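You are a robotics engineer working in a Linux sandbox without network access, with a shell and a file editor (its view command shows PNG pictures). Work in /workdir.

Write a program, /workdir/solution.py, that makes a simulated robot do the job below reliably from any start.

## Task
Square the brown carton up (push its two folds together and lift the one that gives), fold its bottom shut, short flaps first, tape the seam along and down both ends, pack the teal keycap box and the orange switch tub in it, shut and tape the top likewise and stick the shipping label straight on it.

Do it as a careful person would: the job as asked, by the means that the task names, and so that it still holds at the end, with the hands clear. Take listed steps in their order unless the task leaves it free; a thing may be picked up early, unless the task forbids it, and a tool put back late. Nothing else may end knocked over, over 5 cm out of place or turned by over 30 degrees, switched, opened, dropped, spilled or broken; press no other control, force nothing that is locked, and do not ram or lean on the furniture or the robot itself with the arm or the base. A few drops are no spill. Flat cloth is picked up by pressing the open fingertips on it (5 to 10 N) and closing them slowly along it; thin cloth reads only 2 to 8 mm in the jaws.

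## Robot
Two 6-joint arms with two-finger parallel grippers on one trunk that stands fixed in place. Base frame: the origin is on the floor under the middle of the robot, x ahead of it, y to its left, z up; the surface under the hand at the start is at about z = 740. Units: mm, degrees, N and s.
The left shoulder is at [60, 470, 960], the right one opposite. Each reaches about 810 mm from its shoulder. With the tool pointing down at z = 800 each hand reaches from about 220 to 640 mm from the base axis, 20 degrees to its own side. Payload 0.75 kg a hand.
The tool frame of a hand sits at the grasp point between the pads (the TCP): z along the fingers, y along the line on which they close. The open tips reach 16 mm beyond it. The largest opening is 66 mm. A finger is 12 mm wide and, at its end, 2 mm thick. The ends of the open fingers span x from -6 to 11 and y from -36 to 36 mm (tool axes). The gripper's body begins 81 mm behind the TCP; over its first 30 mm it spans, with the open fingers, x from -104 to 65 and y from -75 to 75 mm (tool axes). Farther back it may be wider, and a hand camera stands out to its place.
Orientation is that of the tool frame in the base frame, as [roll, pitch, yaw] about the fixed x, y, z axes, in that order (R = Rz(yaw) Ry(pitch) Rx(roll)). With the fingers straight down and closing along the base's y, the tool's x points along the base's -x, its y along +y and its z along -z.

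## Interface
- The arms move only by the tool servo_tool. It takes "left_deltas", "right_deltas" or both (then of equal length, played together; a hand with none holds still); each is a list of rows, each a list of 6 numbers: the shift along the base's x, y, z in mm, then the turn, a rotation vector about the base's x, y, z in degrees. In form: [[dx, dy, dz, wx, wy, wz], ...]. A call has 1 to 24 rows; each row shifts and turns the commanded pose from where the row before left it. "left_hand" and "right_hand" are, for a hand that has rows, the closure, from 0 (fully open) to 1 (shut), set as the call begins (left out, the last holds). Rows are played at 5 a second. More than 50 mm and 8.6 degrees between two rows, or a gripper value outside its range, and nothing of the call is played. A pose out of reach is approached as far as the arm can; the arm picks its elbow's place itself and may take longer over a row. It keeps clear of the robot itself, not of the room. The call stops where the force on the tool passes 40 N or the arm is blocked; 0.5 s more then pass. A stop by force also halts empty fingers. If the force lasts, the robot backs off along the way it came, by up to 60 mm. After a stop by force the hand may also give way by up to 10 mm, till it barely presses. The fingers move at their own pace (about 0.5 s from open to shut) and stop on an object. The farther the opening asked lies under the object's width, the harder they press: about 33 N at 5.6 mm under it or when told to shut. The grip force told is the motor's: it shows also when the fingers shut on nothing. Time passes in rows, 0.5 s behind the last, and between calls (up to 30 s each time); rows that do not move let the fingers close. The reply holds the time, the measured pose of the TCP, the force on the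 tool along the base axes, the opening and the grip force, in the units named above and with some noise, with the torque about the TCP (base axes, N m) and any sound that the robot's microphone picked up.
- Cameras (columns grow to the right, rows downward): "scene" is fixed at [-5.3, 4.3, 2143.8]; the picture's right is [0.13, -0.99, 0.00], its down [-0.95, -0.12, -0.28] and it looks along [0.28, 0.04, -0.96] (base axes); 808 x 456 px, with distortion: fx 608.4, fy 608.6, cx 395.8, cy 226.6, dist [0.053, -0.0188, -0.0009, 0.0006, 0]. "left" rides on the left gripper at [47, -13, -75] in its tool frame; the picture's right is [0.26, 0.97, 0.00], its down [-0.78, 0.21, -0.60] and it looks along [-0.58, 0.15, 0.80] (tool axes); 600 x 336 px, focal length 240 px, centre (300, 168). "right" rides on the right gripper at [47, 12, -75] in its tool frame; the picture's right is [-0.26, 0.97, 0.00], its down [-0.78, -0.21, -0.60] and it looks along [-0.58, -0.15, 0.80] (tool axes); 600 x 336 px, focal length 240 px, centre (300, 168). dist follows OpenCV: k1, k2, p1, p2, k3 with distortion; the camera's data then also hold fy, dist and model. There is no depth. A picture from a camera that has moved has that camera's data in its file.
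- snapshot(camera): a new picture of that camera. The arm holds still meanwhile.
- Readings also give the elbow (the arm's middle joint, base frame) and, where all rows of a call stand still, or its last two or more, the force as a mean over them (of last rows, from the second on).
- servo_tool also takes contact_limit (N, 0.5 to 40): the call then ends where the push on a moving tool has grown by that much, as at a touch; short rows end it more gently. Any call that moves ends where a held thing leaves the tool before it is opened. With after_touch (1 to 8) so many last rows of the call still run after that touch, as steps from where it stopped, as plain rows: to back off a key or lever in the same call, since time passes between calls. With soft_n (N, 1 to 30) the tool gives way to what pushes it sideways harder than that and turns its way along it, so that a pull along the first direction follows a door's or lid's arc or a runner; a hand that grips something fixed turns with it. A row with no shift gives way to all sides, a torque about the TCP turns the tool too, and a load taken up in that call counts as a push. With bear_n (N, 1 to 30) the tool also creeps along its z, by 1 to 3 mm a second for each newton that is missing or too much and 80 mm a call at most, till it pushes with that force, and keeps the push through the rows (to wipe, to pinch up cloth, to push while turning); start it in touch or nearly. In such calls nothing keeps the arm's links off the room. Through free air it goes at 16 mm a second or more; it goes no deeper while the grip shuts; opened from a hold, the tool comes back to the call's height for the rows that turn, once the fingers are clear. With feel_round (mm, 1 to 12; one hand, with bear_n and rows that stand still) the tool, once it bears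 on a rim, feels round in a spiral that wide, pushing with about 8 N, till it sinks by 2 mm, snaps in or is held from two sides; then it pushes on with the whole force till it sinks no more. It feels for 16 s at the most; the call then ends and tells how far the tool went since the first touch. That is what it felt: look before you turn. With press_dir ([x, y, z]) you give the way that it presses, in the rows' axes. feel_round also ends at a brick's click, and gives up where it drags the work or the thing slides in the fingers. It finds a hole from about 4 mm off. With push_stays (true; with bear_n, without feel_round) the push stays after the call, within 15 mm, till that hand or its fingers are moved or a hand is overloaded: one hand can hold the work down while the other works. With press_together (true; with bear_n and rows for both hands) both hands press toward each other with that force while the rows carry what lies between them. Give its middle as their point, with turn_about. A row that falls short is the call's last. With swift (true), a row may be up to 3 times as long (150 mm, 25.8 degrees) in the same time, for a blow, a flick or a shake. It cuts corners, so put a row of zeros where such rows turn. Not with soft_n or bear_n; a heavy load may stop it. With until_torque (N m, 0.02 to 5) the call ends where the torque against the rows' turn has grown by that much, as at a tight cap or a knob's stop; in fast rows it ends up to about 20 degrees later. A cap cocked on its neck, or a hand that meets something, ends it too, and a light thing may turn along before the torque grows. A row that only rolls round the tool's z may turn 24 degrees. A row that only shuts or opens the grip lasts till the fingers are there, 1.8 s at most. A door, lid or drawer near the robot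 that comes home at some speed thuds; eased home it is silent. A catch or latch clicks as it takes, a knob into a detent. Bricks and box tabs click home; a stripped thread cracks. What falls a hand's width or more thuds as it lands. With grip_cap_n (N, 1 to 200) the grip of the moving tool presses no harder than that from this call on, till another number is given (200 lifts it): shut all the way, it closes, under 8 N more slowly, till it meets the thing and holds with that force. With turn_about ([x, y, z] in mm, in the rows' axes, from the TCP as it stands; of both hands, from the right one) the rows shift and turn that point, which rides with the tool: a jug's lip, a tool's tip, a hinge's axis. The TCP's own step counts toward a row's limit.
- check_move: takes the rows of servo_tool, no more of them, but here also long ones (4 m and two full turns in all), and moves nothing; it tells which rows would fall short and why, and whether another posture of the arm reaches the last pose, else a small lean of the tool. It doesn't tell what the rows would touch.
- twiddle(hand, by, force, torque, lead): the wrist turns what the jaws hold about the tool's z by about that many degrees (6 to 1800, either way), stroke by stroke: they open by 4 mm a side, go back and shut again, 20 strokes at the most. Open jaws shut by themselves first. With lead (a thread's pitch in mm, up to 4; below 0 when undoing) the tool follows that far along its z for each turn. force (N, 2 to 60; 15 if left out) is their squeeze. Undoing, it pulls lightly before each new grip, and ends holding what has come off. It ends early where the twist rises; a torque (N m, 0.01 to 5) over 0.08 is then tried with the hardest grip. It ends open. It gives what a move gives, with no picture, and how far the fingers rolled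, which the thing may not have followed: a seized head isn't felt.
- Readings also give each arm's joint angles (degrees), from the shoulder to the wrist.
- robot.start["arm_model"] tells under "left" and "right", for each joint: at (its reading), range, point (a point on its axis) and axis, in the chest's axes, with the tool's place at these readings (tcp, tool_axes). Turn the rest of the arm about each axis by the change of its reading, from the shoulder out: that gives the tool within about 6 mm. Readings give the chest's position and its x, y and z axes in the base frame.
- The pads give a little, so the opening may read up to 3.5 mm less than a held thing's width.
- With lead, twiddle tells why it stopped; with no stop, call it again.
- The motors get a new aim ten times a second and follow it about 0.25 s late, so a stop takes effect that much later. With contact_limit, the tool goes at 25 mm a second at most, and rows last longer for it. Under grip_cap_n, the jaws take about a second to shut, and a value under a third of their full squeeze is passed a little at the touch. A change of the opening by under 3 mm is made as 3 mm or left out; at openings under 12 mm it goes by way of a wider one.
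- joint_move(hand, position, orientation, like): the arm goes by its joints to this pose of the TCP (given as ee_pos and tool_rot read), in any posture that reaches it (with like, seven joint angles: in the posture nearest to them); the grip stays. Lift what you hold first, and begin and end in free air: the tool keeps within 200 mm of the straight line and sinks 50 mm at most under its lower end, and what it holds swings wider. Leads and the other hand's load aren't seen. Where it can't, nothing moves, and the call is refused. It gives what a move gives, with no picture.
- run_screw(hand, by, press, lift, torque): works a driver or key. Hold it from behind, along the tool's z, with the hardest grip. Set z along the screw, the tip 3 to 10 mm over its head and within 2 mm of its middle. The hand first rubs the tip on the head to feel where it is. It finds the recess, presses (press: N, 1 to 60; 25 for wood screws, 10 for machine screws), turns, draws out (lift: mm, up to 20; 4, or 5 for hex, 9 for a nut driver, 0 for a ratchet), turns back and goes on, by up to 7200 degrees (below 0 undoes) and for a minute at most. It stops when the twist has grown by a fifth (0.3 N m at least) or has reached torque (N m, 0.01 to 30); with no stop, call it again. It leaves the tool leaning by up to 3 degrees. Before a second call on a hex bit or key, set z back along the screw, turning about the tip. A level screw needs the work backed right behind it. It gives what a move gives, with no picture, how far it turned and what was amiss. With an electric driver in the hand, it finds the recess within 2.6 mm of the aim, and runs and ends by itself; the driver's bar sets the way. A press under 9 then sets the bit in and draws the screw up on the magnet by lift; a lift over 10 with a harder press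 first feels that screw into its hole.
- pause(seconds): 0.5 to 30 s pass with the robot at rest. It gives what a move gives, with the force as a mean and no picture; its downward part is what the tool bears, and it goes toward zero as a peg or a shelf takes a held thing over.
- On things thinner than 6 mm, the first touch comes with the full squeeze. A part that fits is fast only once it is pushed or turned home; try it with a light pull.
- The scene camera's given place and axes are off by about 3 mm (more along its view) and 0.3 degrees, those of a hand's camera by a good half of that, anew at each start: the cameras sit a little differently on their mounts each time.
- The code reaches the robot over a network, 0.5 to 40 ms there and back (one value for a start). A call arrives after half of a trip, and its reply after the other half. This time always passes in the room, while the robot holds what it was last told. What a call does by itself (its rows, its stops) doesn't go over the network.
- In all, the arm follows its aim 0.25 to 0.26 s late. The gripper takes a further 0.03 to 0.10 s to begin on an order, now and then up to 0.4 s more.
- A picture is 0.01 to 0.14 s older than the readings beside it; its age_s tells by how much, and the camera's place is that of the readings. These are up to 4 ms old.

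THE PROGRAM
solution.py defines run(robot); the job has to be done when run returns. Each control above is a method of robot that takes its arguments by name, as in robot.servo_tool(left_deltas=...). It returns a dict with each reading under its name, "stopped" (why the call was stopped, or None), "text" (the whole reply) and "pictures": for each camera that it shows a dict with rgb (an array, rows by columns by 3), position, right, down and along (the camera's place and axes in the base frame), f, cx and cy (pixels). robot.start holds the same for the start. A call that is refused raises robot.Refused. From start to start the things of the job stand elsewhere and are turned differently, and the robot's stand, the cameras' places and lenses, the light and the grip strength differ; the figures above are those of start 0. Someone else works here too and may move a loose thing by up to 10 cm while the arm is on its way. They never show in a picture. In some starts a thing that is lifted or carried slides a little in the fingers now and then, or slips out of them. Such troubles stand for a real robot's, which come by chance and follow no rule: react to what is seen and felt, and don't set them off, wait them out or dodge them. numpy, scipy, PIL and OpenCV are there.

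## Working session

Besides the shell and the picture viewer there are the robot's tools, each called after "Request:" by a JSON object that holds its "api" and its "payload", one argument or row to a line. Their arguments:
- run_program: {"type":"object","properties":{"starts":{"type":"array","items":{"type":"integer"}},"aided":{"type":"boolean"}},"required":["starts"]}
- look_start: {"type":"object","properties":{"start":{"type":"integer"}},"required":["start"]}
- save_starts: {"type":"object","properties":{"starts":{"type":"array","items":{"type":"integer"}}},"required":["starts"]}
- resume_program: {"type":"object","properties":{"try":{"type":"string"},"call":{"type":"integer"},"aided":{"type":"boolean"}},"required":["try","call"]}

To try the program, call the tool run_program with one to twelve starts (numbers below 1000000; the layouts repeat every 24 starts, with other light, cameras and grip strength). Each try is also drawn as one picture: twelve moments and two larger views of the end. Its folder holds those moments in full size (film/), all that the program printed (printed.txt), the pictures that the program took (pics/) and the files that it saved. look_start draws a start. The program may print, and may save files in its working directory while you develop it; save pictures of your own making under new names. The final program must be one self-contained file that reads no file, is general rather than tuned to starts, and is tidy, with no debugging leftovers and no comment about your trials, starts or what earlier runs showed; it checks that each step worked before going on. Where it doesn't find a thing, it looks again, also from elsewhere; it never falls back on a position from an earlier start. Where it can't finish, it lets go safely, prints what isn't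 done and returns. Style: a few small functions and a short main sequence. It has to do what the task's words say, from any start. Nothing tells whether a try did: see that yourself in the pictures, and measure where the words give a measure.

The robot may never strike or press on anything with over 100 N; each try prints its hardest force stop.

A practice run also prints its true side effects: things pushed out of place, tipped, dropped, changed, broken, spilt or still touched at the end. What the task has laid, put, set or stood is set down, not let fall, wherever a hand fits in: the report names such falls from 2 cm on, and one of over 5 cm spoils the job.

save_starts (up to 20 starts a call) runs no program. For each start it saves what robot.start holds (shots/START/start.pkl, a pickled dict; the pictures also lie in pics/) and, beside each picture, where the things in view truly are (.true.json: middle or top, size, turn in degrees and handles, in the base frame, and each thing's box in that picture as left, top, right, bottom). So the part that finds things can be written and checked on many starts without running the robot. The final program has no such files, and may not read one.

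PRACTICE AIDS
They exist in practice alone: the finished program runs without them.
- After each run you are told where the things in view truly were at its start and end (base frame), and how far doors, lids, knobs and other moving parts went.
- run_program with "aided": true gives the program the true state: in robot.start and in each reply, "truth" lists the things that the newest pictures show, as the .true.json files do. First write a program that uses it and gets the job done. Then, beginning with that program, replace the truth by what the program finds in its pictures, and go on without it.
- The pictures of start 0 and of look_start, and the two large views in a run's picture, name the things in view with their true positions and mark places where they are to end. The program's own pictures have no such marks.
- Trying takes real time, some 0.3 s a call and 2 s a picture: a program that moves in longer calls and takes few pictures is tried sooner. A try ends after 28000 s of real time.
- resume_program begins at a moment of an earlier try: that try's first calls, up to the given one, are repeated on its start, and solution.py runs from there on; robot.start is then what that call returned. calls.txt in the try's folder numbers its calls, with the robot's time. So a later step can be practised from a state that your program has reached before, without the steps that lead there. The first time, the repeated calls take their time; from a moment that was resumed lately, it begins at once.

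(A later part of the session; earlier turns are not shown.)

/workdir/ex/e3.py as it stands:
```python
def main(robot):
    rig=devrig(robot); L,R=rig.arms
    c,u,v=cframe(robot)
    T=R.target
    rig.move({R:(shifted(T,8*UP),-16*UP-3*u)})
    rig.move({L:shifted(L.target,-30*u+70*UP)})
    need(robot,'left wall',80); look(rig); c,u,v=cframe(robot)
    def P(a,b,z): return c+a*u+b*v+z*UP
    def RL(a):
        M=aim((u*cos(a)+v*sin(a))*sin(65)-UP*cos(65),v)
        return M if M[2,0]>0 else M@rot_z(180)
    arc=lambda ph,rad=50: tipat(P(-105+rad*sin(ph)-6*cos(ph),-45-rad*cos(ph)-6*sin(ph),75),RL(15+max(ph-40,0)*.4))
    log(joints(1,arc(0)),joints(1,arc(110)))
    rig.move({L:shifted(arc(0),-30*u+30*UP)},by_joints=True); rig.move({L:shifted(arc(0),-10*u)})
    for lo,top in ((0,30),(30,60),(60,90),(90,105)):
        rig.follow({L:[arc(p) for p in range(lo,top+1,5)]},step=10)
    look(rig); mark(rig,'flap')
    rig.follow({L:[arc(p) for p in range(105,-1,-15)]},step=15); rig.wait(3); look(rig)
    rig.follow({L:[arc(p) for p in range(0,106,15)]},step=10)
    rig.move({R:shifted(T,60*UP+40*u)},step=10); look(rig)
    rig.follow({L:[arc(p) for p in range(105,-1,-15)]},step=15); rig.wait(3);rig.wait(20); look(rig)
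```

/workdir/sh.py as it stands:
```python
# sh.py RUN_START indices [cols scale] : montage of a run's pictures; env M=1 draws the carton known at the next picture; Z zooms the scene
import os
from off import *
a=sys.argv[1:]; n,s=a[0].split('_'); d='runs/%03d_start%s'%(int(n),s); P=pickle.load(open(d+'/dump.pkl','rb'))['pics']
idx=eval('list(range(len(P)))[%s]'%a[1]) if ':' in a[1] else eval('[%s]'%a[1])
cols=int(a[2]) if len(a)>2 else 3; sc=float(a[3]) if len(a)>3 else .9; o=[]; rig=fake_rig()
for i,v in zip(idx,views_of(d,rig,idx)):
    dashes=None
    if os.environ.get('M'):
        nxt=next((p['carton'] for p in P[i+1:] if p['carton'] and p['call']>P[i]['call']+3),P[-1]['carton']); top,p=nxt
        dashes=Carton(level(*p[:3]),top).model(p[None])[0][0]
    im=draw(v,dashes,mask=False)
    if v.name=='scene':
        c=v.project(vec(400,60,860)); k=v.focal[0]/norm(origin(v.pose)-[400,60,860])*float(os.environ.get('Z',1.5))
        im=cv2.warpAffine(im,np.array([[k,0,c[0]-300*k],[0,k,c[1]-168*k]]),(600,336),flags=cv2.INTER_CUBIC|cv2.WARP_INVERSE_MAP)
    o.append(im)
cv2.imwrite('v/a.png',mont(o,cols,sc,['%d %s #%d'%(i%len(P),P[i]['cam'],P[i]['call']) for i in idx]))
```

```bash
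cd /workdir; cat s2/c_plan.py s2/e_see.py
```

```text
# ---------------------------------------------------------------- keeping clear

TIP = vec(2.5, 0, 16)


def block(T, low, high):
    """An obstacle: the box between two corners in the frame T."""
    return T @ pose(np.add(low, high) / 2), np.abs(np.subtract(high, low)) / 2


def bar(a, b, radius):
    return block(pose(a, aim(b - a, (0.1, 1, 0.2))), (-radius, -radius, -radius), (radius, radius, norm(b - a) + radius))


def hand_blocks(T, opening=0):
    wide = opening / 2 + 22
    return [block(T, (-20, -wide, -73), (20, wide, 0)), block(T, (-22, -77, -97), (22, 77, -71)),
            block(T, (0, -28, -97), (65, 28, -68)), block(T, (-124, -26, -145), (0, 26, -92)),
            block(T, (-42, -42, -230), (42, 42, -97))]


def arm_blocks(arm):
    elbow, wrist, T = chain(arm.side, arm.q + arm.offsets)
    held = [block(T, sphere[:3] - sphere[3], sphere[:3] + sphere[3]) for sphere in arm.held]
    return [bar(shoulder(arm.side), elbow, 50), bar(elbow, wrist, 40)] + hand_blocks(T, arm.opening) + held


def hand_spheres(arm, opening):
    """Spheres (x, y, z, radius) that cover the hand, but for its fingertips."""
    finger = [(7, 4, -6, 6), (11, 9, -24, 10), (16, 13, -44, 13), (10, 13, -62, 14)]
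    spheres = [(i * x, j * (y + opening / 2), z, r) for x, y, z, r in finger for i in (1, -1) for j in (1, -1)]
    spheres += [(x, y, -84, 15) for x in (-9, 9) for y in (-62, -31, 0, 31, 62)]
    spheres += [(30, -13 * arm.side, -85, 10), (51, -13 * arm.side, -82, 14), (-50, 0, -124, 14), (-80, 0, -122, 24),
                (-102, 0, -112, 24), (-12, 0, -120, 36), (0, 0, -160, 42), (0, 0, -200, 42)]
    return np.array(spheres, float)


def distances(points, blocks):
    """How far each point is from the nearest block."""
    least = np.full(points.shape[:-1], 999.0)
    for T, half in blocks:
        x, y, z = np.moveaxis(np.abs((points - origin(T)) @ T[:3, :3]) - half, -1, 0)
        outside = np.sqrt(np.maximum(x, 0) ** 2 + np.maximum(y, 0) ** 2 + np.maximum(z, 0) ** 2)
        least = np.minimum(least, outside + np.minimum(np.maximum(np.maximum(x, y), z), 0))
    return least


def gaps(arm, q, spheres, blocks, weights=1.0):
    """The least gap that postures leave between the blocks and the forearm or some spheres on the hand."""
    elbow, wrist, T = chain(arm.side, q)
    forearm = distances(np.linspace(wrist, elbow, 6), blocks).min(0) - 35
    return np.minimum(forearm, ((distances(apply(T, spheres[:, :3]), blocks) - spheres[:, 3]) * weights).min(-1))


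def surroundings(rig, but=()):
    """The furniture and the things on the table, without the carton."""
    things = [block(T, *box) for name, T in rig.places.items() if name not in but for box in THINGS[name].boxes]
    return rig.furniture + things


def margins(rig, arm, choices, obstacles=(), opening=0, but=(), flipped=False, held=()):
    """For lists of tool poses, how clear each keeps of the joints' ends and of the obstacles, less some for strain.

    obstacles holds a list of further blocks for each of the first poses of a list."""
    q, spheres = joints(arm.side, choices, flipped), np.r_[hand_spheres(arm, opening), np.reshape(held, (-1, 4))]
    weights = np.ones(len(spheres))
    weights[:16] = 90 / (16 - spheres[:16, 2])  # a small gap will do near the fingertips
    score = np.minimum(3 * room(q).min(-1) - 12, 20)
    reached = (room(q).min(-1) > 1.5) & (np.abs(np.diff(q, axis=-2)) < 120).all((-1, -2))
    for i, near in itertools.zip_longest(range(choices.shape[-3]), obstacles, fillvalue=[]):
        score[reached] = np.minimum(score[reached], gaps(arm, q[reached, i], spheres, surroundings(rig, but) + near, weights))
    return np.where(reached, score - np.abs(np.abs(q[..., 3:]) - vec(0, 60, 0)).max(-2).sum(-1) / 60, -999)


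def pick_best(arm, scores):
    plan_note(arm, scores)  # DEV
    if scores.max() < -40:
        raise Failed(f"the {arm.name} hand cannot get to where it is needed")
    return scores.argmax()


def best_of(rig, arm, choices, *details, cost=0.0):
    """The number of the list of tool poses with the best margin."""
    return pick_best(arm, margins(rig, arm, np.asarray(choices), *details) - cost)


def best_poses(rig, arm, choices, *details, **more):
    return choices[best_of(rig, arm, choices, *details, **more)]


def tip_at(point, axes, tip=TIP):
    return pose(point - axes @ tip, axes)


def leaning(*tilts):
    """Tool axes that lean every way and are rolled every way."""
    tilt, way, spin = combinations(tilts, range(0, 360, 15), range(0, 360, 30))
    return rot_z(way) @ rot_y(180 - tilt) @ rot_z(spin)


def best_axes(rig, arm, poses_for, obstacles, tilts):
    """The best way to lean the shut hand, for the list of poses that poses_for makes of tool axes."""
    axes = leaning(*tilts)
    return axes[best_of(rig, arm, np.stack(poses_for(axes), 1), obstacles)]


def route(rig, arm, goal, opening):
    """Postures on a short and clear way to a posture, and the gap by which that way is worse than its ends."""
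    blocks = surroundings(rig) + arm_blocks(rig.other(arm)) + (rig.carton.blocks() if rig.carton else [])
    spheres = np.r_[hand_spheres(arm, opening), arm.held, [(2, -opening / 2, 10, 7), (2, opening / 2, 10, 7)]]
    start, ends = arm.posture, forward(arm.side, np.array([arm.posture, goal]))
    wanted = min(20, gaps(arm, np.array([start, goal]), spheres, blocks).min() - 1)
    for count, lift, stray in ((1, 0, 0), (30, 120, 0), (60, 220, 12), (150, 280, 30)):
        chance = np.random.default_rng(count)
        lifted = arm.joints(shifted(ends, chance.uniform((-.3, -.3, 0), (.3, .3, 1), (count, 2, 3)) * lift))
        middle = lifted.mean(1) + chance.normal(0, stray, (count, 6)) * vec(1, 1, 1, .5, .5, .5)
        ways = np.stack(np.broadcast_arrays(start, lifted[:, 0], middle, lifted[:, 1], goal), 1)
        q = np.linspace(ways[:, :-1], ways[:, 1:], 9 if lift else 16)
        clear = gaps(arm, q, spheres, blocks)
        worst = np.where(room(q[..., 1:, :]).min((0, 2)) > 0, clear.min((0, 2)) - wanted, -99)
        cost = np.abs(np.diff(ways, axis=1))[..., :5].sum((1, 2)) / 20 + np.maximum(25 - clear, 0).mean((0, 2))
        best = (cost - 20 * np.minimum(worst, 0)).argmin()
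        if worst[best] >= 0:
            break
    return ways[best, 1:] if lift else [goal], min(worst[best], 0) + max(wanted - 4, 0)


def travel(rig, goals, opening=None):
    """Bring each arm in turn to its pose, round whatever is in the way, and set the fingers meanwhile."""
    waiting = list(goals)
    for _ in range(2 * len(goals)):
        arm = waiting.pop(0)
        width = opening[arm] if isinstance(opening, dict) else opening
        way, margin = route(rig, arm, arm.joints(goals[arm]), max(width or 0, arm.opening))
        route_note(arm, way, margin)  # DEV
        if margin < -6 or waiting and gaps(arm, way[-1], hand_spheres(arm, OPEN), arm_blocks(waiting[0])) < 10:
            waiting.append(arm)
            continue
        rig.follow({arm: list(forward(arm.side, np.array(way)))}, by_joints=True, step=40, turn=7.5,
                   grips=None if width is None else {arm: width})
        if not waiting:
            return
    raise Failed(f"the {waiting[0].name} arm finds no clear way")


# ---------------------------------------------------------------- fitting shapes to the edges in pictures

DIRECTIONS = 12


def edges(view):
    """For each direction in the picture, how clearly an edge runs that way at each pixel (0 to 1)."""
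    lab = cv2.cvtColor(cv2.GaussianBlur(view.rgb.astype(np.float32) / 255, (0, 0), 0.8), cv2.COLOR_RGB2Lab)
    dx, dy = cv2.Sobel(lab, -1, 1, 0), cv2.Sobel(lab, -1, 0, 1)
    found = []
    for angle in np.arange(DIRECTIONS) * 180 / DIRECTIONS:
        line = np.zeros((9, 9), np.float32)
        for along in np.arange(-4, 4.1, 0.5):
            line[round(4 + along * sin(angle)), round(4 + along * cos(angle))] += 1 / 17
        across = cv2.filter2D(cv2.addWeighted(dy, cos(angle), dx, -sin(angle), 0), -1, line)
        found.append(np.sqrt(cv2.transform(across * across, np.ones((1, 3)))))
    found = np.array(found)
    grain = np.median(found)
    found = np.maximum(found - np.roll(found, DIRECTIONS // 2, 0), 0)
    return found / (found + 2 * grain + 3) * cv2.erode(view.free, np.ones((3, 3), np.uint8))


def widened(view, pixels):
    """The view's edges, spread over some pixels, less what is usual in their neighbourhood."""
    if 0 not in view.cache:
        view.cache[0] = edges(view)
    if pixels not in view.cache:
        disc = cv2.getStructuringElement(cv2.MORPH_ELLIPSE, (pixels // 2 * 2 + 1,) * 2)
        wide = [cv2.GaussianBlur(cv2.dilate(layer, disc), (0, 0), pixels / 2) for layer in view.cache[0]]
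        view.cache[pixels] = np.array([(layer - cv2.blur(layer, (20 + 4 * pixels,) * 2)) * view.free for layer in wide], np.float16)
    return view.cache[pixels]


def behind(points, eye, panels, sizes):
    """Which points the panels hide from an eye; a panel spans y and z of its frame."""
    hidden = np.zeros(points.shape[:-1], bool)
    for frames, (width, height) in zip(inverse(panels).swapaxes(0, 1), sizes):
        p, e = apply(frames, points), apply(frames, eye)[:, None]
        met = p + (e - p) * (p[..., :1] / (p[..., :1] - e[..., :1] + 1e-9))
        hidden |= ((p[..., 0] * e[..., 0] < 0) & (np.abs(p[..., 0]) > 2) & (np.abs(met[..., 1]) < width / 2)
                   & (np.abs(met[..., 2] - height / 2) < abs(height) / 2))
    return hidden


def support(views, dashes, panels, sizes, slack):
    """For each of several sets of dashes: how much edge lies under them, and how many of them are in sight."""
    total, seen, middles = np.zeros(len(dashes)), np.zeros(len(dashes)), dashes.mean(2)
    for view in views:
        reach = norm(middles[0].mean(0) - origin(view.pose))
        maps = widened(view, max(1, round(slack * view.focal[0] / reach)))
        a, b = np.moveaxis(view.project(dashes), 2, 0)
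        x, y = np.moveaxis(np.rint((a + b) / 2).astype(int), -1, 0)
        weight = np.minimum(norm(b - a) / 8, 1) * (x >= 0) * (y >= 0) * (x < maps.shape[2]) * (y < maps.shape[1])
        if len(sizes):
            few = slice(None if len(dashes) < 100 else 1)
            weight = weight * ~behind(middles[few], origin(view.pose), panels[few], sizes)
        x, y = x.clip(0, maps.shape[2] - 1), y.clip(0, maps.shape[1] - 1)
        way = np.rint(bearing(*np.moveaxis(b - a, -1, 0)) * DIRECTIONS / 180).astype(int) % DIRECTIONS
        total += (maps[way, y, x] * weight).sum(1)
        seen += (view.free[y, x] * weight).sum(1)
    return total, seen


def fit(views, model, guess, spans, groups=((0, 1, 2),), sizes=()):
    """The parameters near a guess under which a model's dashes lie on edges, and how well they then do (0 to 1)."""
    best, chance = np.array(guess, float), np.random.default_rng(0)
    for share, slack in ((1, 6), (.4, 4), (.2, 2), (.08, 1), (.04, 1)):
        for group in map(list, groups):
            tries = np.tile(best, (60 if len(group) == 1 else 1200 if share == 1 else 300, 1))
            tries[1:, group] += np.take(spans, group) * share * chance.uniform(-1, 1, (len(tries) - 1, len(group)))
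            total, seen = support(views, *model(tries), sizes, slack)
            best = tries[total.argmax()]
    return best, total.max() / (seen[total.argmax()] + 10)


def dashed(*lines):
    """Lines through corners, cut into dashes of about 12 mm."""
    runs = [np.linspace(a, b, max(2, round(norm(np.subtract(b, a)) / 12) + 1)) for line in lines for a, b in zip(line, line[1:])]
    return np.concatenate([np.stack([run[:-1], run[1:]], 1) for run in runs])


def placed(frames, dashes):
    return apply(frames, dashes.reshape(-1, 3)).reshape(len(frames), -1, 2, 3)


def rectangle(x0, x1, y0, y1, z):
    return vec((x0, x1, x1, x0, x0), (y0, y0, y1, y1, y0), z)


def circle(x, y, z, radius):
    angles = np.linspace(0, 360, max(13, radius // 2))
    return vec(x + radius * cos(angles), y + radius * sin(angles), z)


# ---------------------------------------------------------------- finding the things on the table

WOOD = vec(.70, .61, .47)
COLOURS = {"wood": ((33, .25, .5), (43, .38, .9)), "brown": ((27, .38, .4), (37, .52, .69)),
           "orange": ((17, .58, .5), (29.5, 1, 2)), "teal": ((150, .18, .2), (197, 1, 2)),
           "blue": ((198, .25, .2), (240, 1, 2)), "white": ((0, 0, .62), (360, .19, 2))}

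# A thing has coloured patches, further edges, marks that tell its two ends apart, and boxes that enclose it.
Thing = collections.namedtuple("Thing", "colours patches lines marks boxes")
FLAT, KEYCAPS, TUB, GUN, LABEL = "flat carton", "keycap box", "switch tub", "tape gun", "label"
THINGS = {
    FLAT: Thing(["brown"], [rectangle(-181, 181, -120, 120, 9)], [[(-181, y, 9), (181, y, 9)] for y in (-46, 46)],
                [[(x, y, 9), (x, 2.6 * y, 9)] for x in (-32, -28) for y in (-46, 46)], [((-181, -120, 0), (181, 120, 10))]),
    KEYCAPS: Thing(["teal", "white"], [rectangle(-65, 65, -25, 25, 32)], [rectangle(-65, 65, -25, 25, 0)], [],
                   [((-65, -25, 0), (65, 25, 32))]),
    TUB: Thing(["orange"], [circle(0, 0, 62, 27)], [], [], [((-25, -25, 0), (25, 25, 62))]),
    GUN: Thing(["blue"], [circle(35, 8, 55, 37), rectangle(-153, -22, -29, -8, 46)],
               [circle(35, 8, 55, 54), circle(142, -51, 55, 12)], [],
               [((-153, -32, 0), (0, -5, 46)), ((-20, -46, 0), (90, 63, 58)), ((90, -63, 0), (154, 20, 58))]),
    LABEL: Thing(["white"], [rectangle(-50, 50, -38, 38, 75)], [], [rectangle(-26, 92, -60, 60, 75)],
                 [((-26, -60, 0), (92, 60, 75))])}


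def balance(rig, views):
    """Set each camera's gains so that the table shows in its known colour."""
    for name in {view.name for view in views}:
        table = grid((310, -400), (600, 450), TABLE, 8)
        seen = np.concatenate([view.sample(view.rgb, table).reshape(-1, 3) for view in views if view.name == name]).astype(float)
        seen = seen[seen[:, 0] > 1.08 * seen[:, 2]]
        if len(seen) > 200:
            rig.gains[name] = WOOD / np.median(seen[seen.sum(1) >= np.median(seen.sum(1))], 0)


def merit(view, points):
    """How steeply and closely a view shows each of a grid of points, if at all."""
    rays = origin(view.pose) - points
    return view.sample(view.free, points) * view.focal[0] * unit(rays)[..., 2] ** 2 / norm(rays)


def votes(rig, views, colours, points):
    """For a grid of points, the share of the views in which they have one of some colours."""
    coloured, seen = 0, 1e-3
    for view in views:
        if view.name in rig.gains:
            hsv = cv2.cvtColor(np.float32(cv2.blur(view.rgb, (3, 3)) * rig.gains[view.name]), cv2.COLOR_RGB2HSV)
            mask, weight = np.any([cv2.inRange(hsv, *COLOURS[colour]) for colour in colours], 0), merit(view, points) ** 2
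            coloured, seen = coloured + weight * view.sample(np.float32(mask), points), seen + weight
    return np.float32(coloured / seen)


def blob(rig, views, thing, low, high, base, cell=4):
    """How well the colours of a thing match between two corners, and at what place and turn they match best."""
    size = int(max(norm(patch[:, :2]).max() for patch in thing.patches) / cell) + 5
    points = grid(np.subtract(low, size * cell), np.add(high, size * cell), base + thing.patches[0][0, 2], cell)
    own, all_of_them = (votes(rig, views, colours, points) for colours in (thing.colours[:1], thing.colours))
    found = []
    for yaw in range(0, 360, 6):
        inside = np.zeros((2 * size + 1,) * 2, np.float32)
        cv2.fillPoly(inside, [np.int32(8 * (patch @ rot_z(-yaw)[:, :2] / cell + size)) for patch in thing.patches], 1, shift=3)
        around = cv2.dilate(inside, np.ones((9, 9))) - cv2.dilate(inside, np.ones((3, 3)))
        match = (cv2.filter2D(own + all_of_them, -1, inside / inside.sum() / 2)
                 - cv2.filter2D(all_of_them, -1, around / around.sum()))[size:-size, size:-size]
        found.append((match.max(), *points[size:-size, size:-size].reshape(-1, 3)[match.argmax(), :2], yaw))
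    return max(found)


def find(rig, views, name, low=(230, -450), high=(720, 720), base=TABLE):
    """Where a thing lies between two corners, on the table or at another height; None if it does not show."""
    thing = THINGS[name]
    match, *guess = blob(rig, views, thing, low, high, base)
    dashes = dashed(*thing.patches, *thing.lines)
    views = sorted(views, key=lambda view: merit(view, apply(level(*guess, base), dashes)).mean())[-4:]
    best, quality = fit(views, lambda p: (placed(level(*p.T, base), dashes), None), guess, (14, 14, 8))
    ends = level(*best[:2], best[2] + vec(0, 180), base)
    found = ends[support(views, placed(ends, dashed(*thing.marks)), None, (), 3)[0].argmax() if thing.marks else 0]
    find_note(rig, name, match, guess, found, quality)  # DEV
    return found if match > 0.3 and quality > 0.14 else None


def find_furniture(rig, views):
    """The table, the robot's platform, the wall at the left and the leaflet that leans at the back."""
    points = grid((150, -500), (800, 900), TABLE, 4)
    bare, xs, ys = votes(rig, views, ["wood", "brown"], points), points[0, :, 0], points[:, 0, 1]
    rig.edge = xs[(np.percentile(bare[ys < 400], 70, axis=0) > 0.4).argmax()]
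    wall = ys[np.flatnonzero(np.percentile(bare[:, xs > rig.edge], 90, axis=1) > 0.25)[-1]]
    covered = np.percentile(bare[(ys > wall - 500) & (ys < wall - 300)], 70, axis=0) < 0.3
    back = xs[np.r_[np.flatnonzero(covered & (xs > rig.edge + 350)), -1][0]]
    log('furniture', rig.edge, wall, back)  # DEV
    rig.clutter = points[::2, ::2][cv2.blur(bare, (3, 3))[::2, ::2] < 0.35]
    rig.furniture = [block(np.eye(4), (rig.edge - 5, -900, 0), (1200, 900, TABLE)),
                     block(np.eye(4), (-300, -900, 0), (175, 900, 835)),
                     block(np.eye(4), (-300, wall + 10, 0), (1200, 1200, 2000)),
                     block(pose((back - 5, 0, TABLE), rot_y(15)), (0, wall - 700, 0), (200, wall, 290))]
    rig.furniture += [block(pose(shoulder(arm.side)), (-55, -55, -130), (55, 55, 45)) for arm in rig.arms]


def vantage(rig, arm, at, distance, tilts, ways=range(0, 360, 30), rolls=range(0, 360, 30)):
    """A pose from which an arm's camera shows a point above its fingers; a way is a bearing along which it looks."""
    tilt, way, roll = combinations(tilts, ways, rolls)
    axes = rot_z(way) @ rot_y(180 - tilt) @ rot_z(roll)
    choices = pose(at - distance * axes[..., 2], axes @ rot_x(-17)) @ inverse(arm.eye)
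    return best_poses(rig, arm, choices[:, None], [rig.carton.blocks() if rig.carton else []], OPEN)[0]


def views_from(rig, poses):
    """Pictures from the scene camera and from some hands at these poses."""
    travel(rig, poses, OPEN)
    rig.wait()
    return [View(rig)] + [View(rig, arm) for arm in poses]


def overviews(rig):
    """Pictures of all of the table that the arms reach, one after another."""
    for arm, x, y in ((rig.left, 470, 520), (rig.right, 430, -290), (rig.left, 470, 230), (rig.right, 450, -50)):
        yield views_from(rig, {arm: vantage(rig, arm, vec(x, y, TABLE), 390, (0, 15, 30))})
        park(rig, arm)


def locate(rig, name, views):
    """Find a thing again near its last place; failing that, look all over the table."""
    near, stray = origin(rig.places.get(name, np.eye(4))), 300 if name == FLAT else 140
    found = find(rig, views, name, near[:2] - stray, near[:2] + stray, near[2]) if name in rig.places else None
    if found is None:
        park(rig)
        found = find(rig, sum(overviews(rig), []), name)
    if found is None:
        raise Failed(f"the {name} is not to be seen")
    rig.places[name] = found
    return found


def survey(rig):
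    views = calibrate(rig)
    for more in itertools.islice(overviews(rig), 2):
        views += more[1:]
    balance(rig, views)
    find_furniture(rig, views)
    for name in THINGS:
        found = find(rig, views, name)
        rig.places[name] = locate(rig, name, views) if found is None else found


# ---------------------------------------------------------------- the standing carton

FAR, LEFT, NEAR, RIGHT = range(4)
UPRIGHT, UPSIDE_DOWN = 98, 170  # the height of the upper flaps when shut; upside down it stands on open flaps
FLAP = 74


class Carton:
    """The standing carton: its place, its height, how far it is out of square and the angles of its upper flaps."""

    def __init__(self, place, top, skew=0, flaps=(0, 0, 0, 0)):
        self.top, self.skew, self.flaps = top, skew, np.array(flaps, float)
        self.frame = level(*origin(place)[:2], yaw_of(place), TABLE + top)
        self.sizes = [(157, 6 - top), (218, 3 - top)] * 2 + [(146, FLAP), (214, FLAP)] * 2

    def panels(self, x, y, yaw, skew, *flaps):
        """Frames of the walls and of the flaps, with x outward and y along the hinge."""
        across = 77 * vec(sin(skew), cos(skew), 0)
        hinges = [pose((107, 0, -6), rot_z(-skew)), pose(across - 3 * UP, rot_z(90)),
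                  pose((-107, 0, -6), rot_z(180 - skew)), pose(-across - 3 * UP, rot_z(270))]
        hinges = [level(x, y, yaw, TABLE + self.top) @ hinge for hinge in hinges]
        return np.stack(hinges + [hinge @ pose(axes=rot_y(-angle)) for hinge, angle in zip(hinges, flaps)], -3)

    def state(self):
        return np.r_[origin(self.frame)[:2], yaw_of(self.frame), self.skew, self.flaps]

    def flap(self, which, angle):
        return self.panels(*self.state())[which] @ pose(axes=rot_y(-angle))

    def blocks(self, which=range(8)):
        frames = self.panels(*self.state())
        return [block(frames[i], (-2, -self.sizes[i][0] / 2, 0), (2, self.sizes[i][0] / 2, self.sizes[i][1])) for i in which]

    def model(self, states):
        frames, dashes = self.panels(*states.T), []
        for i, (width, height) in enumerate(self.sizes):
            outline = rectangle(0, height, -width / 2, width / 2, 2 * (i < 4))[:, ::-1]
            dashes.append(placed(frames[:, i], dashed(outline[:4] if i > 3 else np.roll(outline[:4], 1, 0))))
        return np.concatenate(dashes, 1), frames

    def fitted(self, views, shift, turn, skew, flaps):
        groups = [(0, 1, 2)] + [(3,)] * bool(skew) + [(4,), (5,), (6,), (7,)] * bool(flaps)
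        state, quality = fit(views, self.model, self.state(), (shift, shift, turn, skew, *[flaps] * 4), groups, self.sizes)
        return Carton(level(*state[:3]), self.top, state[3], state[4:]), quality


def observe(rig, skew=5):
    """Look at the carton from both sides and bring what is known of it up to date."""
    for distance, ways in ((400, (75, 90, 105)), (440, (45, 60))):
        at = origin(rig.carton.frame) - 15 * UP
        views = views_from(rig, {arm: vantage(rig, arm, at, distance, (35, 45), np.multiply(ways, -arm.side)) for arm in rig.arms})
        carton, quality = rig.carton.fitted(views, 25, 10, skew, 90)
        for x, y in ((0, 0), *itertools.product((-70, 0, 70), repeat=2)) if quality < 0.2 else ():
            guess = Carton(shifted(carton.frame, (x, y, 0)), carton.top, rig.carton.skew, rig.carton.flaps)
            carton, quality = max((carton, quality), guess.fitted(views, 40, 25, skew, 90), key=lambda found: found[1])
        carton_note(rig, carton, quality)  # DEV
        if quality > 0.15:
            rig.carton = carton
            return carton
    raise Failed("the carton is not to be seen standing")
```

```bash
cd /workdir; cat s2/z_dev.py s2/h_main.py; grep -n "def " s2/d_cam.py; ls ex | head -100; grep -n -i "stand" ex/*.py | head -20
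```

```text
import pickle, os, glob, inspect, time, traceback
np.set_printoptions(suppress=True, linewidth=250, precision=1)
START = int(os.getcwd().split('start')[-1]) if 'start' in os.getcwd() else -1
class D: calls = 0; truth = None; known = {}; t = 0; pics = []; gauge = np.eye(4); pairs = []; extra = {}; rows = []
def log(*a):
    with open('log.txt', 'a') as f: print(*a, file=f)
SKIP = ('pick_best', 'site_scores', 'better_site', 'vantage', 'approach', 'ask', 'play', 'follow', 'move', 'grip', 'wait', 'settle', 'travel', 'best_of', 'best_poses', 'best_axes', 'views_from', 'persist', '__init__', 'lead', 'plan', 'cross', 'g')
def where():
    f = inspect.currentframe().f_back.f_back
    while f.f_code.co_name in SKIP or f.f_code.co_name.startswith('<'): f = f.f_back
    return '%s:%d' % (f.f_code.co_name, f.f_lineno)
def tstate():
    T = {t['name']: t for t in D.truth or []}
    return ' '.join(''.join(w[0] for w in n.split()[2:]) + '=%d' % t['now'] for n, t in sorted(T.items()) if 'now' in t and abs(t['now']) > 3)
def note(rig, r, args):
    arms = [a for a in rig.arms if a.name + '_deltas' in args or args.get('hand') == a.name]
    s = ' #%d %s ' % (D.calls, where())
    for a in arms: s += '%s%s e%s F%s w%.1f ' % (a.name[0], np.int32(origin(a.pose)), np.int32(np.rint(difference(a.target, a.pose)[:3])), np.int32(r[a.name + '_ft_force']), a.opening)
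    extra = [l for l in r['text'].split('\n') if not l.startswith(('left', 'right', 'chest', 't:', 'truth', 'stops so far', 'stopped in row'))]
    log(s, ('STOP ' + r['stopped'][:120]) if r['stopped'] else '', extra or '', tstate())
def keep(rig, v):
    D.pics.append(dict(cam=v.name, rgb=cv2.imencode('.jpg', v.rgb, [cv2.IMWRITE_JPEG_QUALITY, 97, cv2.IMWRITE_JPEG_SAMPLING_FACTOR, cv2.IMWRITE_JPEG_SAMPLING_FACTOR_444])[1], pose=v.pose, focal=v.focal, centre=v.centre, dist=v.dist, where=where(),
        q={a.name: a.q + a.offsets for a in rig.arms}, opening={a.name: a.opening for a in rig.arms}, truth=D.truth, call=D.calls, gauge=D.gauge, carton=rig.carton and (rig.carton.top, rig.carton.state()), view=v if len(D.pics) < 19 else None))
    log(' #%d PIC %d %s' % (D.calls, len(D.pics) - 1, v.name))
def plan_note(arm, scores): log(' ' * int(scores.max() > 3) + 'plan', where(), arm.name[0], round(scores.max()))
def route_note(arm, way, margin):
    if margin < 0 or len(way) > 1: log(' ' * int(margin >= 0) + 'route', where(), arm.name[0], len(way), round(margin))
def site_note(rig, sites, score, cost, needs, but):
    i = score.argmax(); log('site', where(), origin(sites[i])[:2], round(yaw_of(sites[i])), 'margins', [round(margins(rig, a, sites[i] @ c, but=but, **d).max()) for a, c, d in needs], 'score', round(score[i]), 'here', round(score[0]))
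def trouble_note(step, trouble): log('TROUBLE', step.__name__, trouble, '#%d' % D.calls, [(f.name, f.lineno) for f in traceback.extract_tb(trouble.__traceback__) if f.name not in SKIP][-2:])
def true_place(T, name):
    if name == FLAT: t = T['brown carton inside']; return level(*t['top'][:2], t['yaw']) @ pose((75, 40, 0))
    t = T[{KEYCAPS: 'teal keycap box', TUB: 'orange switch tub', GUN: 'blue tape gun', LABEL: 'shipping label'}[name]]
    return level(*t['centre'][:2], t['yaw'] + 90 * (name == LABEL))
def find_note(rig, name, match, guess, found, quality):
    s = 'find %s m%.2f q%.2f %s %d' % (name, match, quality, np.int32(origin(found)[:2]), yaw_of(found))
    try:
        T = true_place(D.known, name); E = inverse(D.gauge @ T) @ found
        s += ' err %s %.1f' % (origin(E)[:2], 0 if name == TUB else wrap(yaw_of(E), 180 if name == KEYCAPS else 360))
        if len(D.pairs) < 5:
            D.pairs.append((origin(T), origin(found)))
            if len(D.pairs) == 5:
                a, b = np.array(D.pairs).transpose(1, 0, 2)
                p = least_squares(lambda p: (apply(level(*p, 0), a) - b).ravel(), [0, 0, 0], loss='soft_l1', f_scale=2); D.gauge = level(*p.x, 0); s += ' gauge %s res %s' % (p.x, norm(p.fun.reshape(-1, 3)))
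    except KeyError: pass
    log(s)
def true_carton(K, guess, top):
    c = {n: apply(D.gauge, K['brown carton %s wall' % n]['centre']) for n in ('left', 'right')}
    d = c['left'] - c['right']; yaw = guess + wrap(bearing(*d[:2]) - guess, 180)
    return level(*(c['left'] + c['right'])[:2] / 2, yaw, TABLE + top)
def true_flaps(K, frame):
    out = np.full(4, np.nan)
    for n, t in K.items():
        if n.endswith('flap') and t['pivot'][2] > 800:
            p = apply(inverse(frame), apply(D.gauge, t['pivot'])); out[round(bearing(p[0] / 107, p[1] / 77) / 90) % 4] = t['now']
    return out
def carton_note(rig, c, quality):
    s = 'carton #%d P%d q%.2f %s' % (D.calls, len(D.pics) - 3, quality, np.int32(np.rint(c.state())))
    try:
        K = {t['name']: t for p in D.pics[-3:] for t in p['truth'] or []}
        s += ' true %s' % np.round(true_flaps(K, c.frame)); K = {**D.known, **K}
        E = inverse(true_carton(K, yaw_of(c.frame), c.top)) @ c.frame; s += ' err %s %.1f wall %d' % (origin(E)[:2], yaw_of(E), K['brown carton left wall']['now'])
    except KeyError: pass
    log(s)
def true_grasp(rig):
    t = D.known['blue tape gun']; c, h = apply(D.gauge, [t['centre'], t['handles'][0]]); T = rig.left.pose
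    G = lambda p: shifted(GUN_GRASP, (p[1], 0, p[2])) @ pose((0, 0, 0), rot_y(p[0]))
    r = least_squares(lambda p: np.r_[(apply(T @ inverse(G(p)), [(0, 0, 29), (-93, -17, 29)]) - [c, h]).ravel(), p[1] * .1, p[2] * .1], [0, 0, 0]); log('true slip', r.x, r.fun[:6])
    return G(r.x)
def gun_note(rig, views): return true_grasp(rig)
def tape_note(rig, grasp, want):
    T = inverse(rig.carton.frame) @ rig.left.pose @ inverse(grasp); log(' roller', want, apply(T, ROLLER).round(), round(bearing(-T[2, 0], -T[0, 0])))
def after_hold(rig):
    View(rig); View(rig, rig.right); carton_note(rig, rig.carton, 0)
class Counting:
    def __init__(s, robot): s._r = robot; s.start = robot.start; s.Refused = robot.Refused; D.truth = robot.start.get('truth'); D.known = {t['name']: t for t in D.truth or []}
    def __getattr__(s, name):
        def g(**kw):
            D.calls += 1; r = getattr(s._r, name)(**kw); D.truth = r.get('truth', D.truth); D.t = r.get('t', D.t)
            D.known.update({t['name']: t for t in r.get('truth', [])})
            return r
        return g
def stage(rig, name, **extra):
    rig.wait(); log('== STAGE', name, 'call', D.calls, 't', round(D.t), 'cpu', round(time.process_time()))
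    r = {k: v for k, v in rig.__dict__.items() if k not in ('robot', 'left', 'right', 'arms', 'carton')}
    pickle.dump(dict(name=name, step=D.step, call=D.calls, rig=r, arms=[a.__dict__ for a in rig.arms], carton=rig.carton and (rig.carton.top, rig.carton.state()), known=D.known, gauge=D.gauge, extra=extra), open('state_%.2f.pkl' % D.t, 'wb'))
def restore(rig, d):
    rig.__dict__.update(d['rig'])
    for a, v in zip(rig.arms, d['arms']): a.__dict__.update(v)
    if d['carton']: top, p = d['carton']; rig.carton = Carton(level(*p[:3]), top, p[3], p[4:])
    D.known, D.gauge, D.calls, D.extra, D.pairs, D.step = d['known'], d['gauge'], d['call'], d['extra'], [0] * 5, d['step']
def run(robot):
    robot = Counting(robot); D.step = -1
    if robot.start['t'] > 0:
        robot.start = {**robot.start, 'pictures': pickle.load(open('/workdir/shots/0/start.pkl', 'rb'))['pictures']}
    rig = Rig(robot)
    if robot.start['t'] > 0:
        f = min(sorted(glob.glob('/workdir/runs/*_start%d/state_*.pkl' % START))[::-1], key=lambda f: round(abs(float(f[:-4].split('_')[-1]) - robot.start['t']), 1))
        log('resumed', f, robot.start['t']); restore(rig, pickle.load(open(f, 'rb')))
    try:
        if 'experiment' in globals(): experiment(rig)
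        else:
            for D.step in range(D.step + 1, LAST):
                STEPS[D.step](rig); stage(rig, STEPS[D.step].__name__)
    except Failed as e: trouble_note(run, e); View(rig); View(rig, rig.left); View(rig, rig.right)
    except Exception: log('CRASH', traceback.format_exc())
    finally:
        for p in D.pics:
            v = p.pop('view'); p['pose'] = v.pose if v else p['pose']
        pickle.dump(dict(pics=D.pics), open('dump.pkl', 'wb'))
LAST = len(STEPS)


# ---------------------------------------------------------------- the job

def clear_table(rig):
    for name in sorted((KEYCAPS, TUB), key=lambda name: origin(rig.places[name])[1]):
        persist(rig, set_aside, name)
    park(rig, rig.right)


def fold_bottom(rig):
    tuck_short_flaps(rig)
    swivel(rig)
    fold_long_flaps(rig)


def fill(rig):
    swivel(rig)
    spread_long_flaps(rig)
    park(rig, rig.left)
    for name in (KEYCAPS, TUB):
        persist(rig, pack, name)


def fold_top(rig):
    observe(rig)
    tuck_short_flaps(rig)
    fold_long_flaps(rig)


STEPS = [survey, clear_table, square_up, fold_bottom, tape_seam, turn_over, fill, fold_top, tape_seam, stick_label, park]
8:    def __init__(self, rig, arm=None):
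19:    def place(self, offsets, mount):
26:    def free_of_arms(self, rig):
42:    def project(self, points):
51:    def rays(self, pixels):
57:    def sample(self, image, points):
62:def grid(low, high, height, cell):
74:def features(view):
92:def matches(views):
108:def meeting(poses, i, j, rays_i, rays_j):
120:def soft(errors, scale):
125:def adjust(views):
130:    def split(x):
134:    def meet(x):
138:    def errors(x, scale, levels, printed):
161:def park(rig, *arms):
165:def calibrate(rig):
c0.py
e1.py
e10.py
e11.py
e12.py
e13.py
e14.py
e15.py
e16.py
e17.py
e18.py
e19.py
e2.py
e20.py
e21.py
e22.py
e23.py
e24.py
e3.py
e4.py
e5.py
e6.py
e7.py
e8.py
e9.py
fric.py
g1.py
g2.py
gunlook.py
h1.py
lib.py
lib2.py
lib3.py
lib4.py
sq1.py
ex/e4.py:8:    roll(rig,B,0,-90,70,apply(F,(15,0,121))); mark(rig,'stands')
ex/lib4.py:2:def stand_frame(robot,rim,az=35):
```

```bash
cd /workdir; cat ex/e4.py; grep -n -A22 "^def roll\|^def clamp" ex/lib.py ex/lib2.py ex/e3.py | head -90; ls src; grep -n "def " src/*.py | head -100
```

```text
def main(robot):
    rig=devrig(robot); L,R=rig.arms
    drag(rig,robot,vec(410,90,TABLE),-90); F=frame_of(robot)
    steer(rig,F,pose((400,60,TABLE),rot_z(-100))); F=frame_of(robot)
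    mark(rig,'placed'); square_up(rig,F); look(rig); need(robot,'left wall',80); mark(rig,'square')
    lock(rig,wall_frame(robot)); look(rig); mark(rig,'locked')
    F=wall_frame(robot); B=F@pose((15,0,92))
    roll(rig,B,0,-90,70,apply(F,(15,0,121))); mark(rig,'stands')
a_geom.py
b_arm.py
c_cam.py
d_plan.py
dev.py
src/a_geom.py:20:def vec(*values):
src/a_geom.py:24:def unit(v):
src/a_geom.py:29:def sin(degrees):
src/a_geom.py:33:def cos(degrees):
src/a_geom.py:37:def heading(v):
src/a_geom.py:41:def wrap(degrees, period=360):
src/a_geom.py:45:def rot_x(a):
src/a_geom.py:49:def rot_y(a):
src/a_geom.py:53:def rot_z(a):
src/a_geom.py:57:def rot(vector):
src/a_geom.py:61:def rotvec(matrix):
src/a_geom.py:65:def pose(position=(0, 0, 0), axes=np.eye(3)):
src/a_geom.py:71:def inverse(T):
src/a_geom.py:75:def apply(T, points):
src/a_geom.py:79:def shifted(T, by):
src/a_geom.py:83:def aim(along, closing):
src/a_geom.py:90:def difference(a, b):
src/a_geom.py:95:def stepped(T, row):
src/a_geom.py:104:def shoulder(side):
src/a_geom.py:108:def chain(side, q):
src/a_geom.py:118:def forward(side, q):
src/a_geom.py:122:def joints(side, T, flipped=False):
src/b_arm.py:10:def room(side, T, flipped=False):
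src/b_arm.py:19:    def __init__(self, name, reply):
src/b_arm.py:29:    def read(self, reply):
src/b_arm.py:37:    def pose(self):
src/b_arm.py:41:    def target(self):
src/b_arm.py:44:    def torques(self, q):
src/b_arm.py:46:        def work(angles):
src/b_arm.py:52:    def command_for(self, q, push=None):
src/b_arm.py:60:    def leg(self, T, by_joints, flipped):
src/b_arm.py:77:    def __init__(self, robot):
src/b_arm.py:84:    def wait(self, seconds):
src/b_arm.py:90:    def call(self, rows, grips=None, **options):
src/b_arm.py:109:    def play(self, commands, grips=None, batch=24, **options):
src/b_arm.py:121:    def follow(self, paths, step=25.0, turn=5.0, grips=None, by_joints=False, flipped=(), **options):
src/b_arm.py:136:    def move(self, targets, **options):
src/b_arm.py:139:    def flip(self, arm, q):
src/b_arm.py:148:    def settle(self, *arms, within=1.2, tries=3):
src/b_arm.py:162:    def grip(self, openings, **options):
src/b_arm.py:167:def capped(row):
src/b_arm.py:171:def rows_needed(side, leg, step, turn):
src/c_cam.py:8:    def __init__(self, data, arm=None, q=None):
src/c_cam.py:17:    def place(self, offsets, mount):
src/c_cam.py:24:    def project(self, points):
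src/c_cam.py:34:    def rays(self, pixels):
src/c_cam.py:41:    def sample(self, image, points):
src/c_cam.py:47:def grid(low, high, height, cell):
src/c_cam.py:60:def features(view):
src/c_cam.py:78:def matches(views):
src/c_cam.py:94:def meeting(poses, i, j, rays_i, rays_j):
src/c_cam.py:106:def soft(errors, scale):
src/c_cam.py:111:def adjust(views):
src/c_cam.py:116:    def split(x):
src/c_cam.py:120:    def meet(x):
src/c_cam.py:124:    def errors(x, scale, levels, printed):
src/c_cam.py:147:def look(rig, arm=None):
src/c_cam.py:156:def park(rig, *arms):
src/c_cam.py:160:def calibrate(rig):
src/d_plan.py:8:def hand_spheres(arm, opening):
src/d_plan.py:18:def block(T, low, high):
src/d_plan.py:26:def distances(points, blocks):
src/d_plan.py:34:def clearances(arm, opening, poses, blocks):
src/d_plan.py:41:def forearm_gap(arm, q, blocks):
src/d_plan.py:46:def tip_at(point, axes, tip=TIP):
src/d_plan.py:50:def leaning(tilts=range(10, 71, 10)):
src/d_plan.py:56:def best_poses(arm, choices, obstacles, opening=0):
src/d_plan.py:72:def best_axes(arm, points, obstacles, opening=0, tilts=range(10, 71, 10)):
src/d_plan.py:77:def hand_blocks(T, opening=0):
src/dev.py:5:def log(*a):
src/dev.py:7:def carton_state(rep):
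src/dev.py:17:def note(rig, r, rows, options):
src/dev.py:26:def keep(rig, view):
src/dev.py:31:    def __init__(s, robot): s._r = robot; s.start = robot.start; s.Refused = robot.Refused; s.truth = robot.start.get('truth'); s.known = {t['name']: t for t in s.truth or []}
src/dev.py:32:    def __getattr__(s, name):
src/dev.py:34:        def g(**kw):
src/dev.py:39:def dump():
src/dev.py:42:def truth(rep): return {t['name']: t for t in rep['truth']}
src/dev.py:45:def mark(rig, name, **extra):
src/dev.py:50:def devrig(robot):
src/dev.py:66:def camlook(arm, eye, at, right):
src/dev.py:72:def tipat(p,R,tip=(2.5,0,16)): return pose(np.array(p,float)-R@tip,R)
src/dev.py:73:def chk(arm,*Ts):
src/dev.py:77:def cframe(robot):
src/dev.py:79:def run(robot):
```

```bash
cd /workdir; cat lg.sh; V=1 FROM=wedge_open W=230 ./lg.sh 68 8 | head -60; ls runs | tail -8
```

```text
#!/bin/bash
# lg.sh RUN [start] : brief logs of a run;  V=1 verbose; FROM=regex skips up to it
for d in /workdir/runs/0$1_start${2:-*} /workdir/runs/$1_start${2:-*}; do [ -d $d ] || continue; echo "--- ${d##*/}"
if [ -n "$V" ]; then cat $d/log.txt; else grep -v '^ ' $d/log.txt; fi | sed -n "/${FROM:-.}/,\$p" | sed -e 's/\. / /g; s/\.\]/]/g; s/  */ /g; s/\[ /[/g; s/ \]/]/g; s/ w6[56]\.[0-9]//g; s/ w0\.[0-9]//g; s/_scores:[0-9]*//; s/ margins//; s/== STAGE/==/' | cut -c1-${W:-200}; done
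--- 068_start8
 #171 wedge_open:1317 r[360 83 914] e[0 4 16] F[0 -5 15] bw=87 lw=92
 #172 wedge_open:1318 l[376 307 818] e[0 1 -3] F[5 0 -4] bw=88 lw=91
 #173 wedge_open:1319 l[279 311 831] e[1 0 -2] F[3 0 -4] bw=88 lw=91
 #174 wedge_open:1320 l[277 293 790] e[-1 0 -2] F[-2 0 3] bw=88 lw=91
 #175 wedge_open:1321 l[274 256 789] e[-41 37 -5] F[1 5 -6] bw=88 lbf=23 lw=91
 #176 wedge_open:1321 l[300 228 788] e[-15 8 -5] F[-6 8 -3] bw=89 lbf=63 lw=90
 #177 wedge_open:1321 l[314 224 789] e[-1 4 -5] F[-4 4 -5] bw=91 lbf=64 lw=88
 #178 wedge_open:1323 l[278 312 831] e[0 1 -2] F[0 -1 -5] bw=91 lbf=31 lw=88
 #179 wedge_open:1324 r[366 68 935] e[2 -2 2] F[7 14 0] bw=100 fbf=-3 lbf=31 lw=79
 #180 wedge_open:1325 r[366 27 985] e[1 -1 0] F[5 12 1] bw=100 fbf=-3 lbf=31 lw=79
 plan stand_up:1331 l 3
 plan stand_up:1331 r 8
 route stand_up:1338 l 4 16
 #181 stand_up:1338 l[364 306 905] e[-2 2 0] F[-4 0 3] bw=100 fbf=-3 lbf=31 lw=79
 route stand_up:1338 r 4 16
 #182 stand_up:1338 r[363 -37 937] e[7 -10 32] F[-2 -3 2] bw=100 fbf=-3 lbf=31 lw=79
 #183 stand_up:1338 r[358 -29 908] e[2 -2 3] F[-3 -3 3] bw=100 fbf=-3 lbf=31 lw=79
 #184 stand_up:1339 l[364 304 831] e[-1 1 -2] F[-4 0 3] r[358 -27 833] e[3 0 3] F[-3 -2 4] bw=100 fbf=-3 lbf=31 lw=79
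 #185 stand_up:1340 l[369 269 828] e[5 10 -5] F[0 16 -1] r[373 9 832] e[16 -7 2] F[-2 -17 3] bw=100 fbf=-3 lbf=31 lw=79
 #186 stand_up:1341 l[373 266 902] e[2 7 18] F[-6 15 11] r[367 17 911] e[3 0 28] F[-7 -17 11] bw=82 ftf=6 lbf=30 lw=97
 #187 stand_up:1341 l[378 266 884] e[7 8 0] F[-3 10 3] r[367 18 893] e[4 1 10] F[-4 -11 3] bbf=-3 bw=79 ftf=5 lbf=30 lw=100
 #188 stand_up:1342 l[372 266 865] e[1 2 -3] F[2 0 -5] r[370 9 873] e[6 -2 4] F[4 4 -4] bw=99 lbf=30 lw=80
 #189 stand_up:1343 l[362 309 902] e[0 1 -2] F[4 0 -5] r[355 -34 906] e[3 -1 2] F[4 3 -6] bw=99 lbf=30 lw=80
 plan observe:976 l 19
 plan observe:976 r 19
 #190 observe:976 l[323 318 1147] e[-1 1 -3] F[0 0 -5] bw=99 lbf=30 lw=80
 route observe:976 r 4 16
 #191 observe:976 r[277 -53 1112] e[-30 12 -15] F[0 0 -4] bw=99 lbf=30 lw=80
 #192 observe:976 r[305 -67 1127] e[-2 -1 0] F[0 0 2] bw=99 lbf=30 lw=80
 #193 observe:976 bw=99 lbf=30 lw=80
 #194 PIC 35 scene
 #195 PIC 36 left
 #196 PIC 37 right
carton #196 P35 q0.21 [359 132 85 -1 -22 103 -57 23] true [1 -1 -0 -1] err [-15.2 40.2] 0.3 wall 80
 #197 stage:1901 bw=99 lbf=30 lw=80 rw=80
== square_up call 197 t 318 cpu 31
plan pusher:1376 l -8
plan pusher:1376 r -6
 #198 push_flaps:1391 l[376 304 1009] e[1 0 -2] F[0 0 3] bw=99 lbf=30 lw=80 rw=80
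 #199 push_flaps:1391 r[348 -63 967] e[1 1 4] F[0 0 3] bw=99 lbf=30 lw=80 rw=80
 #200 push_flaps:1392 l[377 302 960] e[1 0 -1] F[1 1 2] r[349 -62 917] e[2 0 2] F[1 1 2] bw=99 lbf=30 lw=80 rw=80
 #201 push_flaps:1393 l[372 259 975] e[2 43 96] F[-6 3 -1] r[347 -34 960] e[-8 -81 82] F[-6 -5 -1] bw=99 lbf=30 lw=80 rw=80
 #202 push_flaps:1393 l[367 220 967] e[-2 5 88] F[-6 3 -1] r[346 13 979] e[-9 -33 100] F[-6 -9 -1] bw=99 lbf=30 lw=80 rw=80
 #203 push_flaps:1393 l[366 200 938] e[-4 -16 59] F[1 0 3] r[351 55 953] e[-4 9 75] F[-8 -11 -2] bw=99 lbf=30 lw=80 rw=80
 #204 push_flaps:1393 l[369 194 911] e[0 -22 33] F[-1 0 23] r[357 64 912] e[3 18 33] F[4 5 8] bw=101 fbf=-4 lbf=30 lw=78 rw=78
 #205 push_flaps:1393 l[370 188 910] e[0 -27 32] F[0 -13 33] r[358 58 912] e[3 12 33] F[5 12 12] bw=103 fbf=-5 lbf=30 lw=76 rw=76
 #206 push_flaps:1394 bw=103 fbf=-5 lbf=30 lw=76 rw=76
 #207 push_flaps:1397 l[367 202 943] e[-1 0 -1] F[0 -1 -4] r[355 62 946] e[0 1 2] F[0 1 -4] bw=100 fbf=-3 lbf=29 lw=79 rw=79
 #208 push_flaps:1398 l[367 202 1012] e[-1 0 -2] F[0 0 -3] r[355 61 1017] e[-1 1 3] F[-10 -12 -4] bw=100 fbf=-3 lbf=29 lw=79 rw=79
 plan observe:976 l 19
 plan observe:976 r 19
 #209 observe:976 l[331 301 1156] e[0 0 0] F[0 0 -3] bw=100 fbf=-3 lbf=29 lw=79 rw=79
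 #210 observe:976 r[319 -80 1124] e[0 0 2] F[5 5 3] bw=100 fbf=-3 lbf=29 lw=79 rw=79
 #211 observe:976 bw=100 fbf=-3 lbf=29 lw=79 rw=79
 #212 PIC 38 scene
 #213 PIC 39 left
 #214 PIC 40 right
carton #214 P38 q0.20 [358 127 85 2 60 91 146 24] true [1 0 -0 -1] err [-17.8 40.5] 0.7 wall 79
plan pusher:1376 l -15
067_start1
067_start17
067_start2
067_start8
068_start1
068_start17
068_start2
068_start8
```

```bash
cd /workdir; grep -n -B1 -A20 "def roll" ex/*.py | head -60; python3 sh.py 68_8 35,36,37 3 0.9
```

```text
ex/lib4.py-10-    return out
ex/lib4.py:11:def roll(rig,B,half,spin,turn,lift,E,squeeze=8):
ex/lib4.py-12-    """B: frame between the hands, x from left to right"""
ex/lib4.py-13-    way=[B]+[shifted(B,lift*UP)@pose(axes=rot_x(turn*k/6)) for k in range(7)]+[shifted(E,15*UP)]
ex/lib4.py-14-    grip={}
ex/lib4.py-15-    for a in rig.arms:
ex/lib4.py-16-        opts=[hand(np.eye(4),(-a.side*half,0,0),(a.side,0,0),rot_x(spin+s)@UP) for s in (0,180)]
ex/lib4.py-17-        grip[a]=inverse(B)@best_poses(a,[[C@H for C in way+[E]] for H in opts],[[]]*10,66)[0]
ex/lib4.py-18-    at=lambda C,gap,f=0:{a:(C@shifted(grip[a],(-a.side*gap,0,0)),force(C,a.side*f,0,0)) for a in rig.arms}
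ex/lib4.py-19-    rig.move(at(shifted(B,110*UP),45),by_joints=True,grips={a:66 for a in rig.arms}); rig.move(at(B,45))
ex/lib4.py-20-    rig.move(at(B,0),step=8); rig.move(at(B,0,squeeze))
ex/lib4.py-21-    rig.follow({a:[at(C,0,squeeze)[a] for C in way[1:]] for a in rig.arms},step=15,turn=6); look(rig)
ex/lib4.py-22-    rig.move(at(shifted(E,-2*UP),0,squeeze),step=5); rig.move(at(E,6),step=5); rig.move(at(E,50),step=12); rig.move(at(shifted(E,100*UP),55)); look(rig)
ex/lib4.py-23-def walls_frame(robot,rim,az):
ex/lib4.py-24-    l,r=[vec(*robot.known['brown carton %s wall'%n]['centre']) for n in ('left','right')]; c=(l+r)/2; log('walls',l,r)
ex/lib4.py-25-    return pose((*c[:2],TABLE+rim),rot_z(az+wrap(heading(l-r)-az,180)))
ex/lib4.py-26-def swivel(rig,arm,S,G,way=90,depth=35):
ex/lib4.py-27-    path=[stepped(S,difference(S,G)*k/4) for k in range(5)]
ex/lib4.py-28-    opts=[hinge(np.eye(4),way,75)@pose((0,0,FLAP-depth),rot_x(t)@aim(-UP,(s,0,0))) for s in (1,-1) for t in (-20,0,20)]
ex/lib4.py-29-    P=best_poses(arm,[[shifted(S@H,70*UP)]+[C@H for C in path] for H in opts],[[]]*6,50)
ex/lib4.py-30-    rig.move({arm:P[0]},by_joints=True,grips={arm:50}); rig.move({arm:P[1]},step=15); rig.grip({arm:0})
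ex/lib4.py-31-    rig.follow({arm:P[2:]},step=12); rig.grip({arm:40}); rig.move({arm:shifted(P[-1],70*UP)})
```

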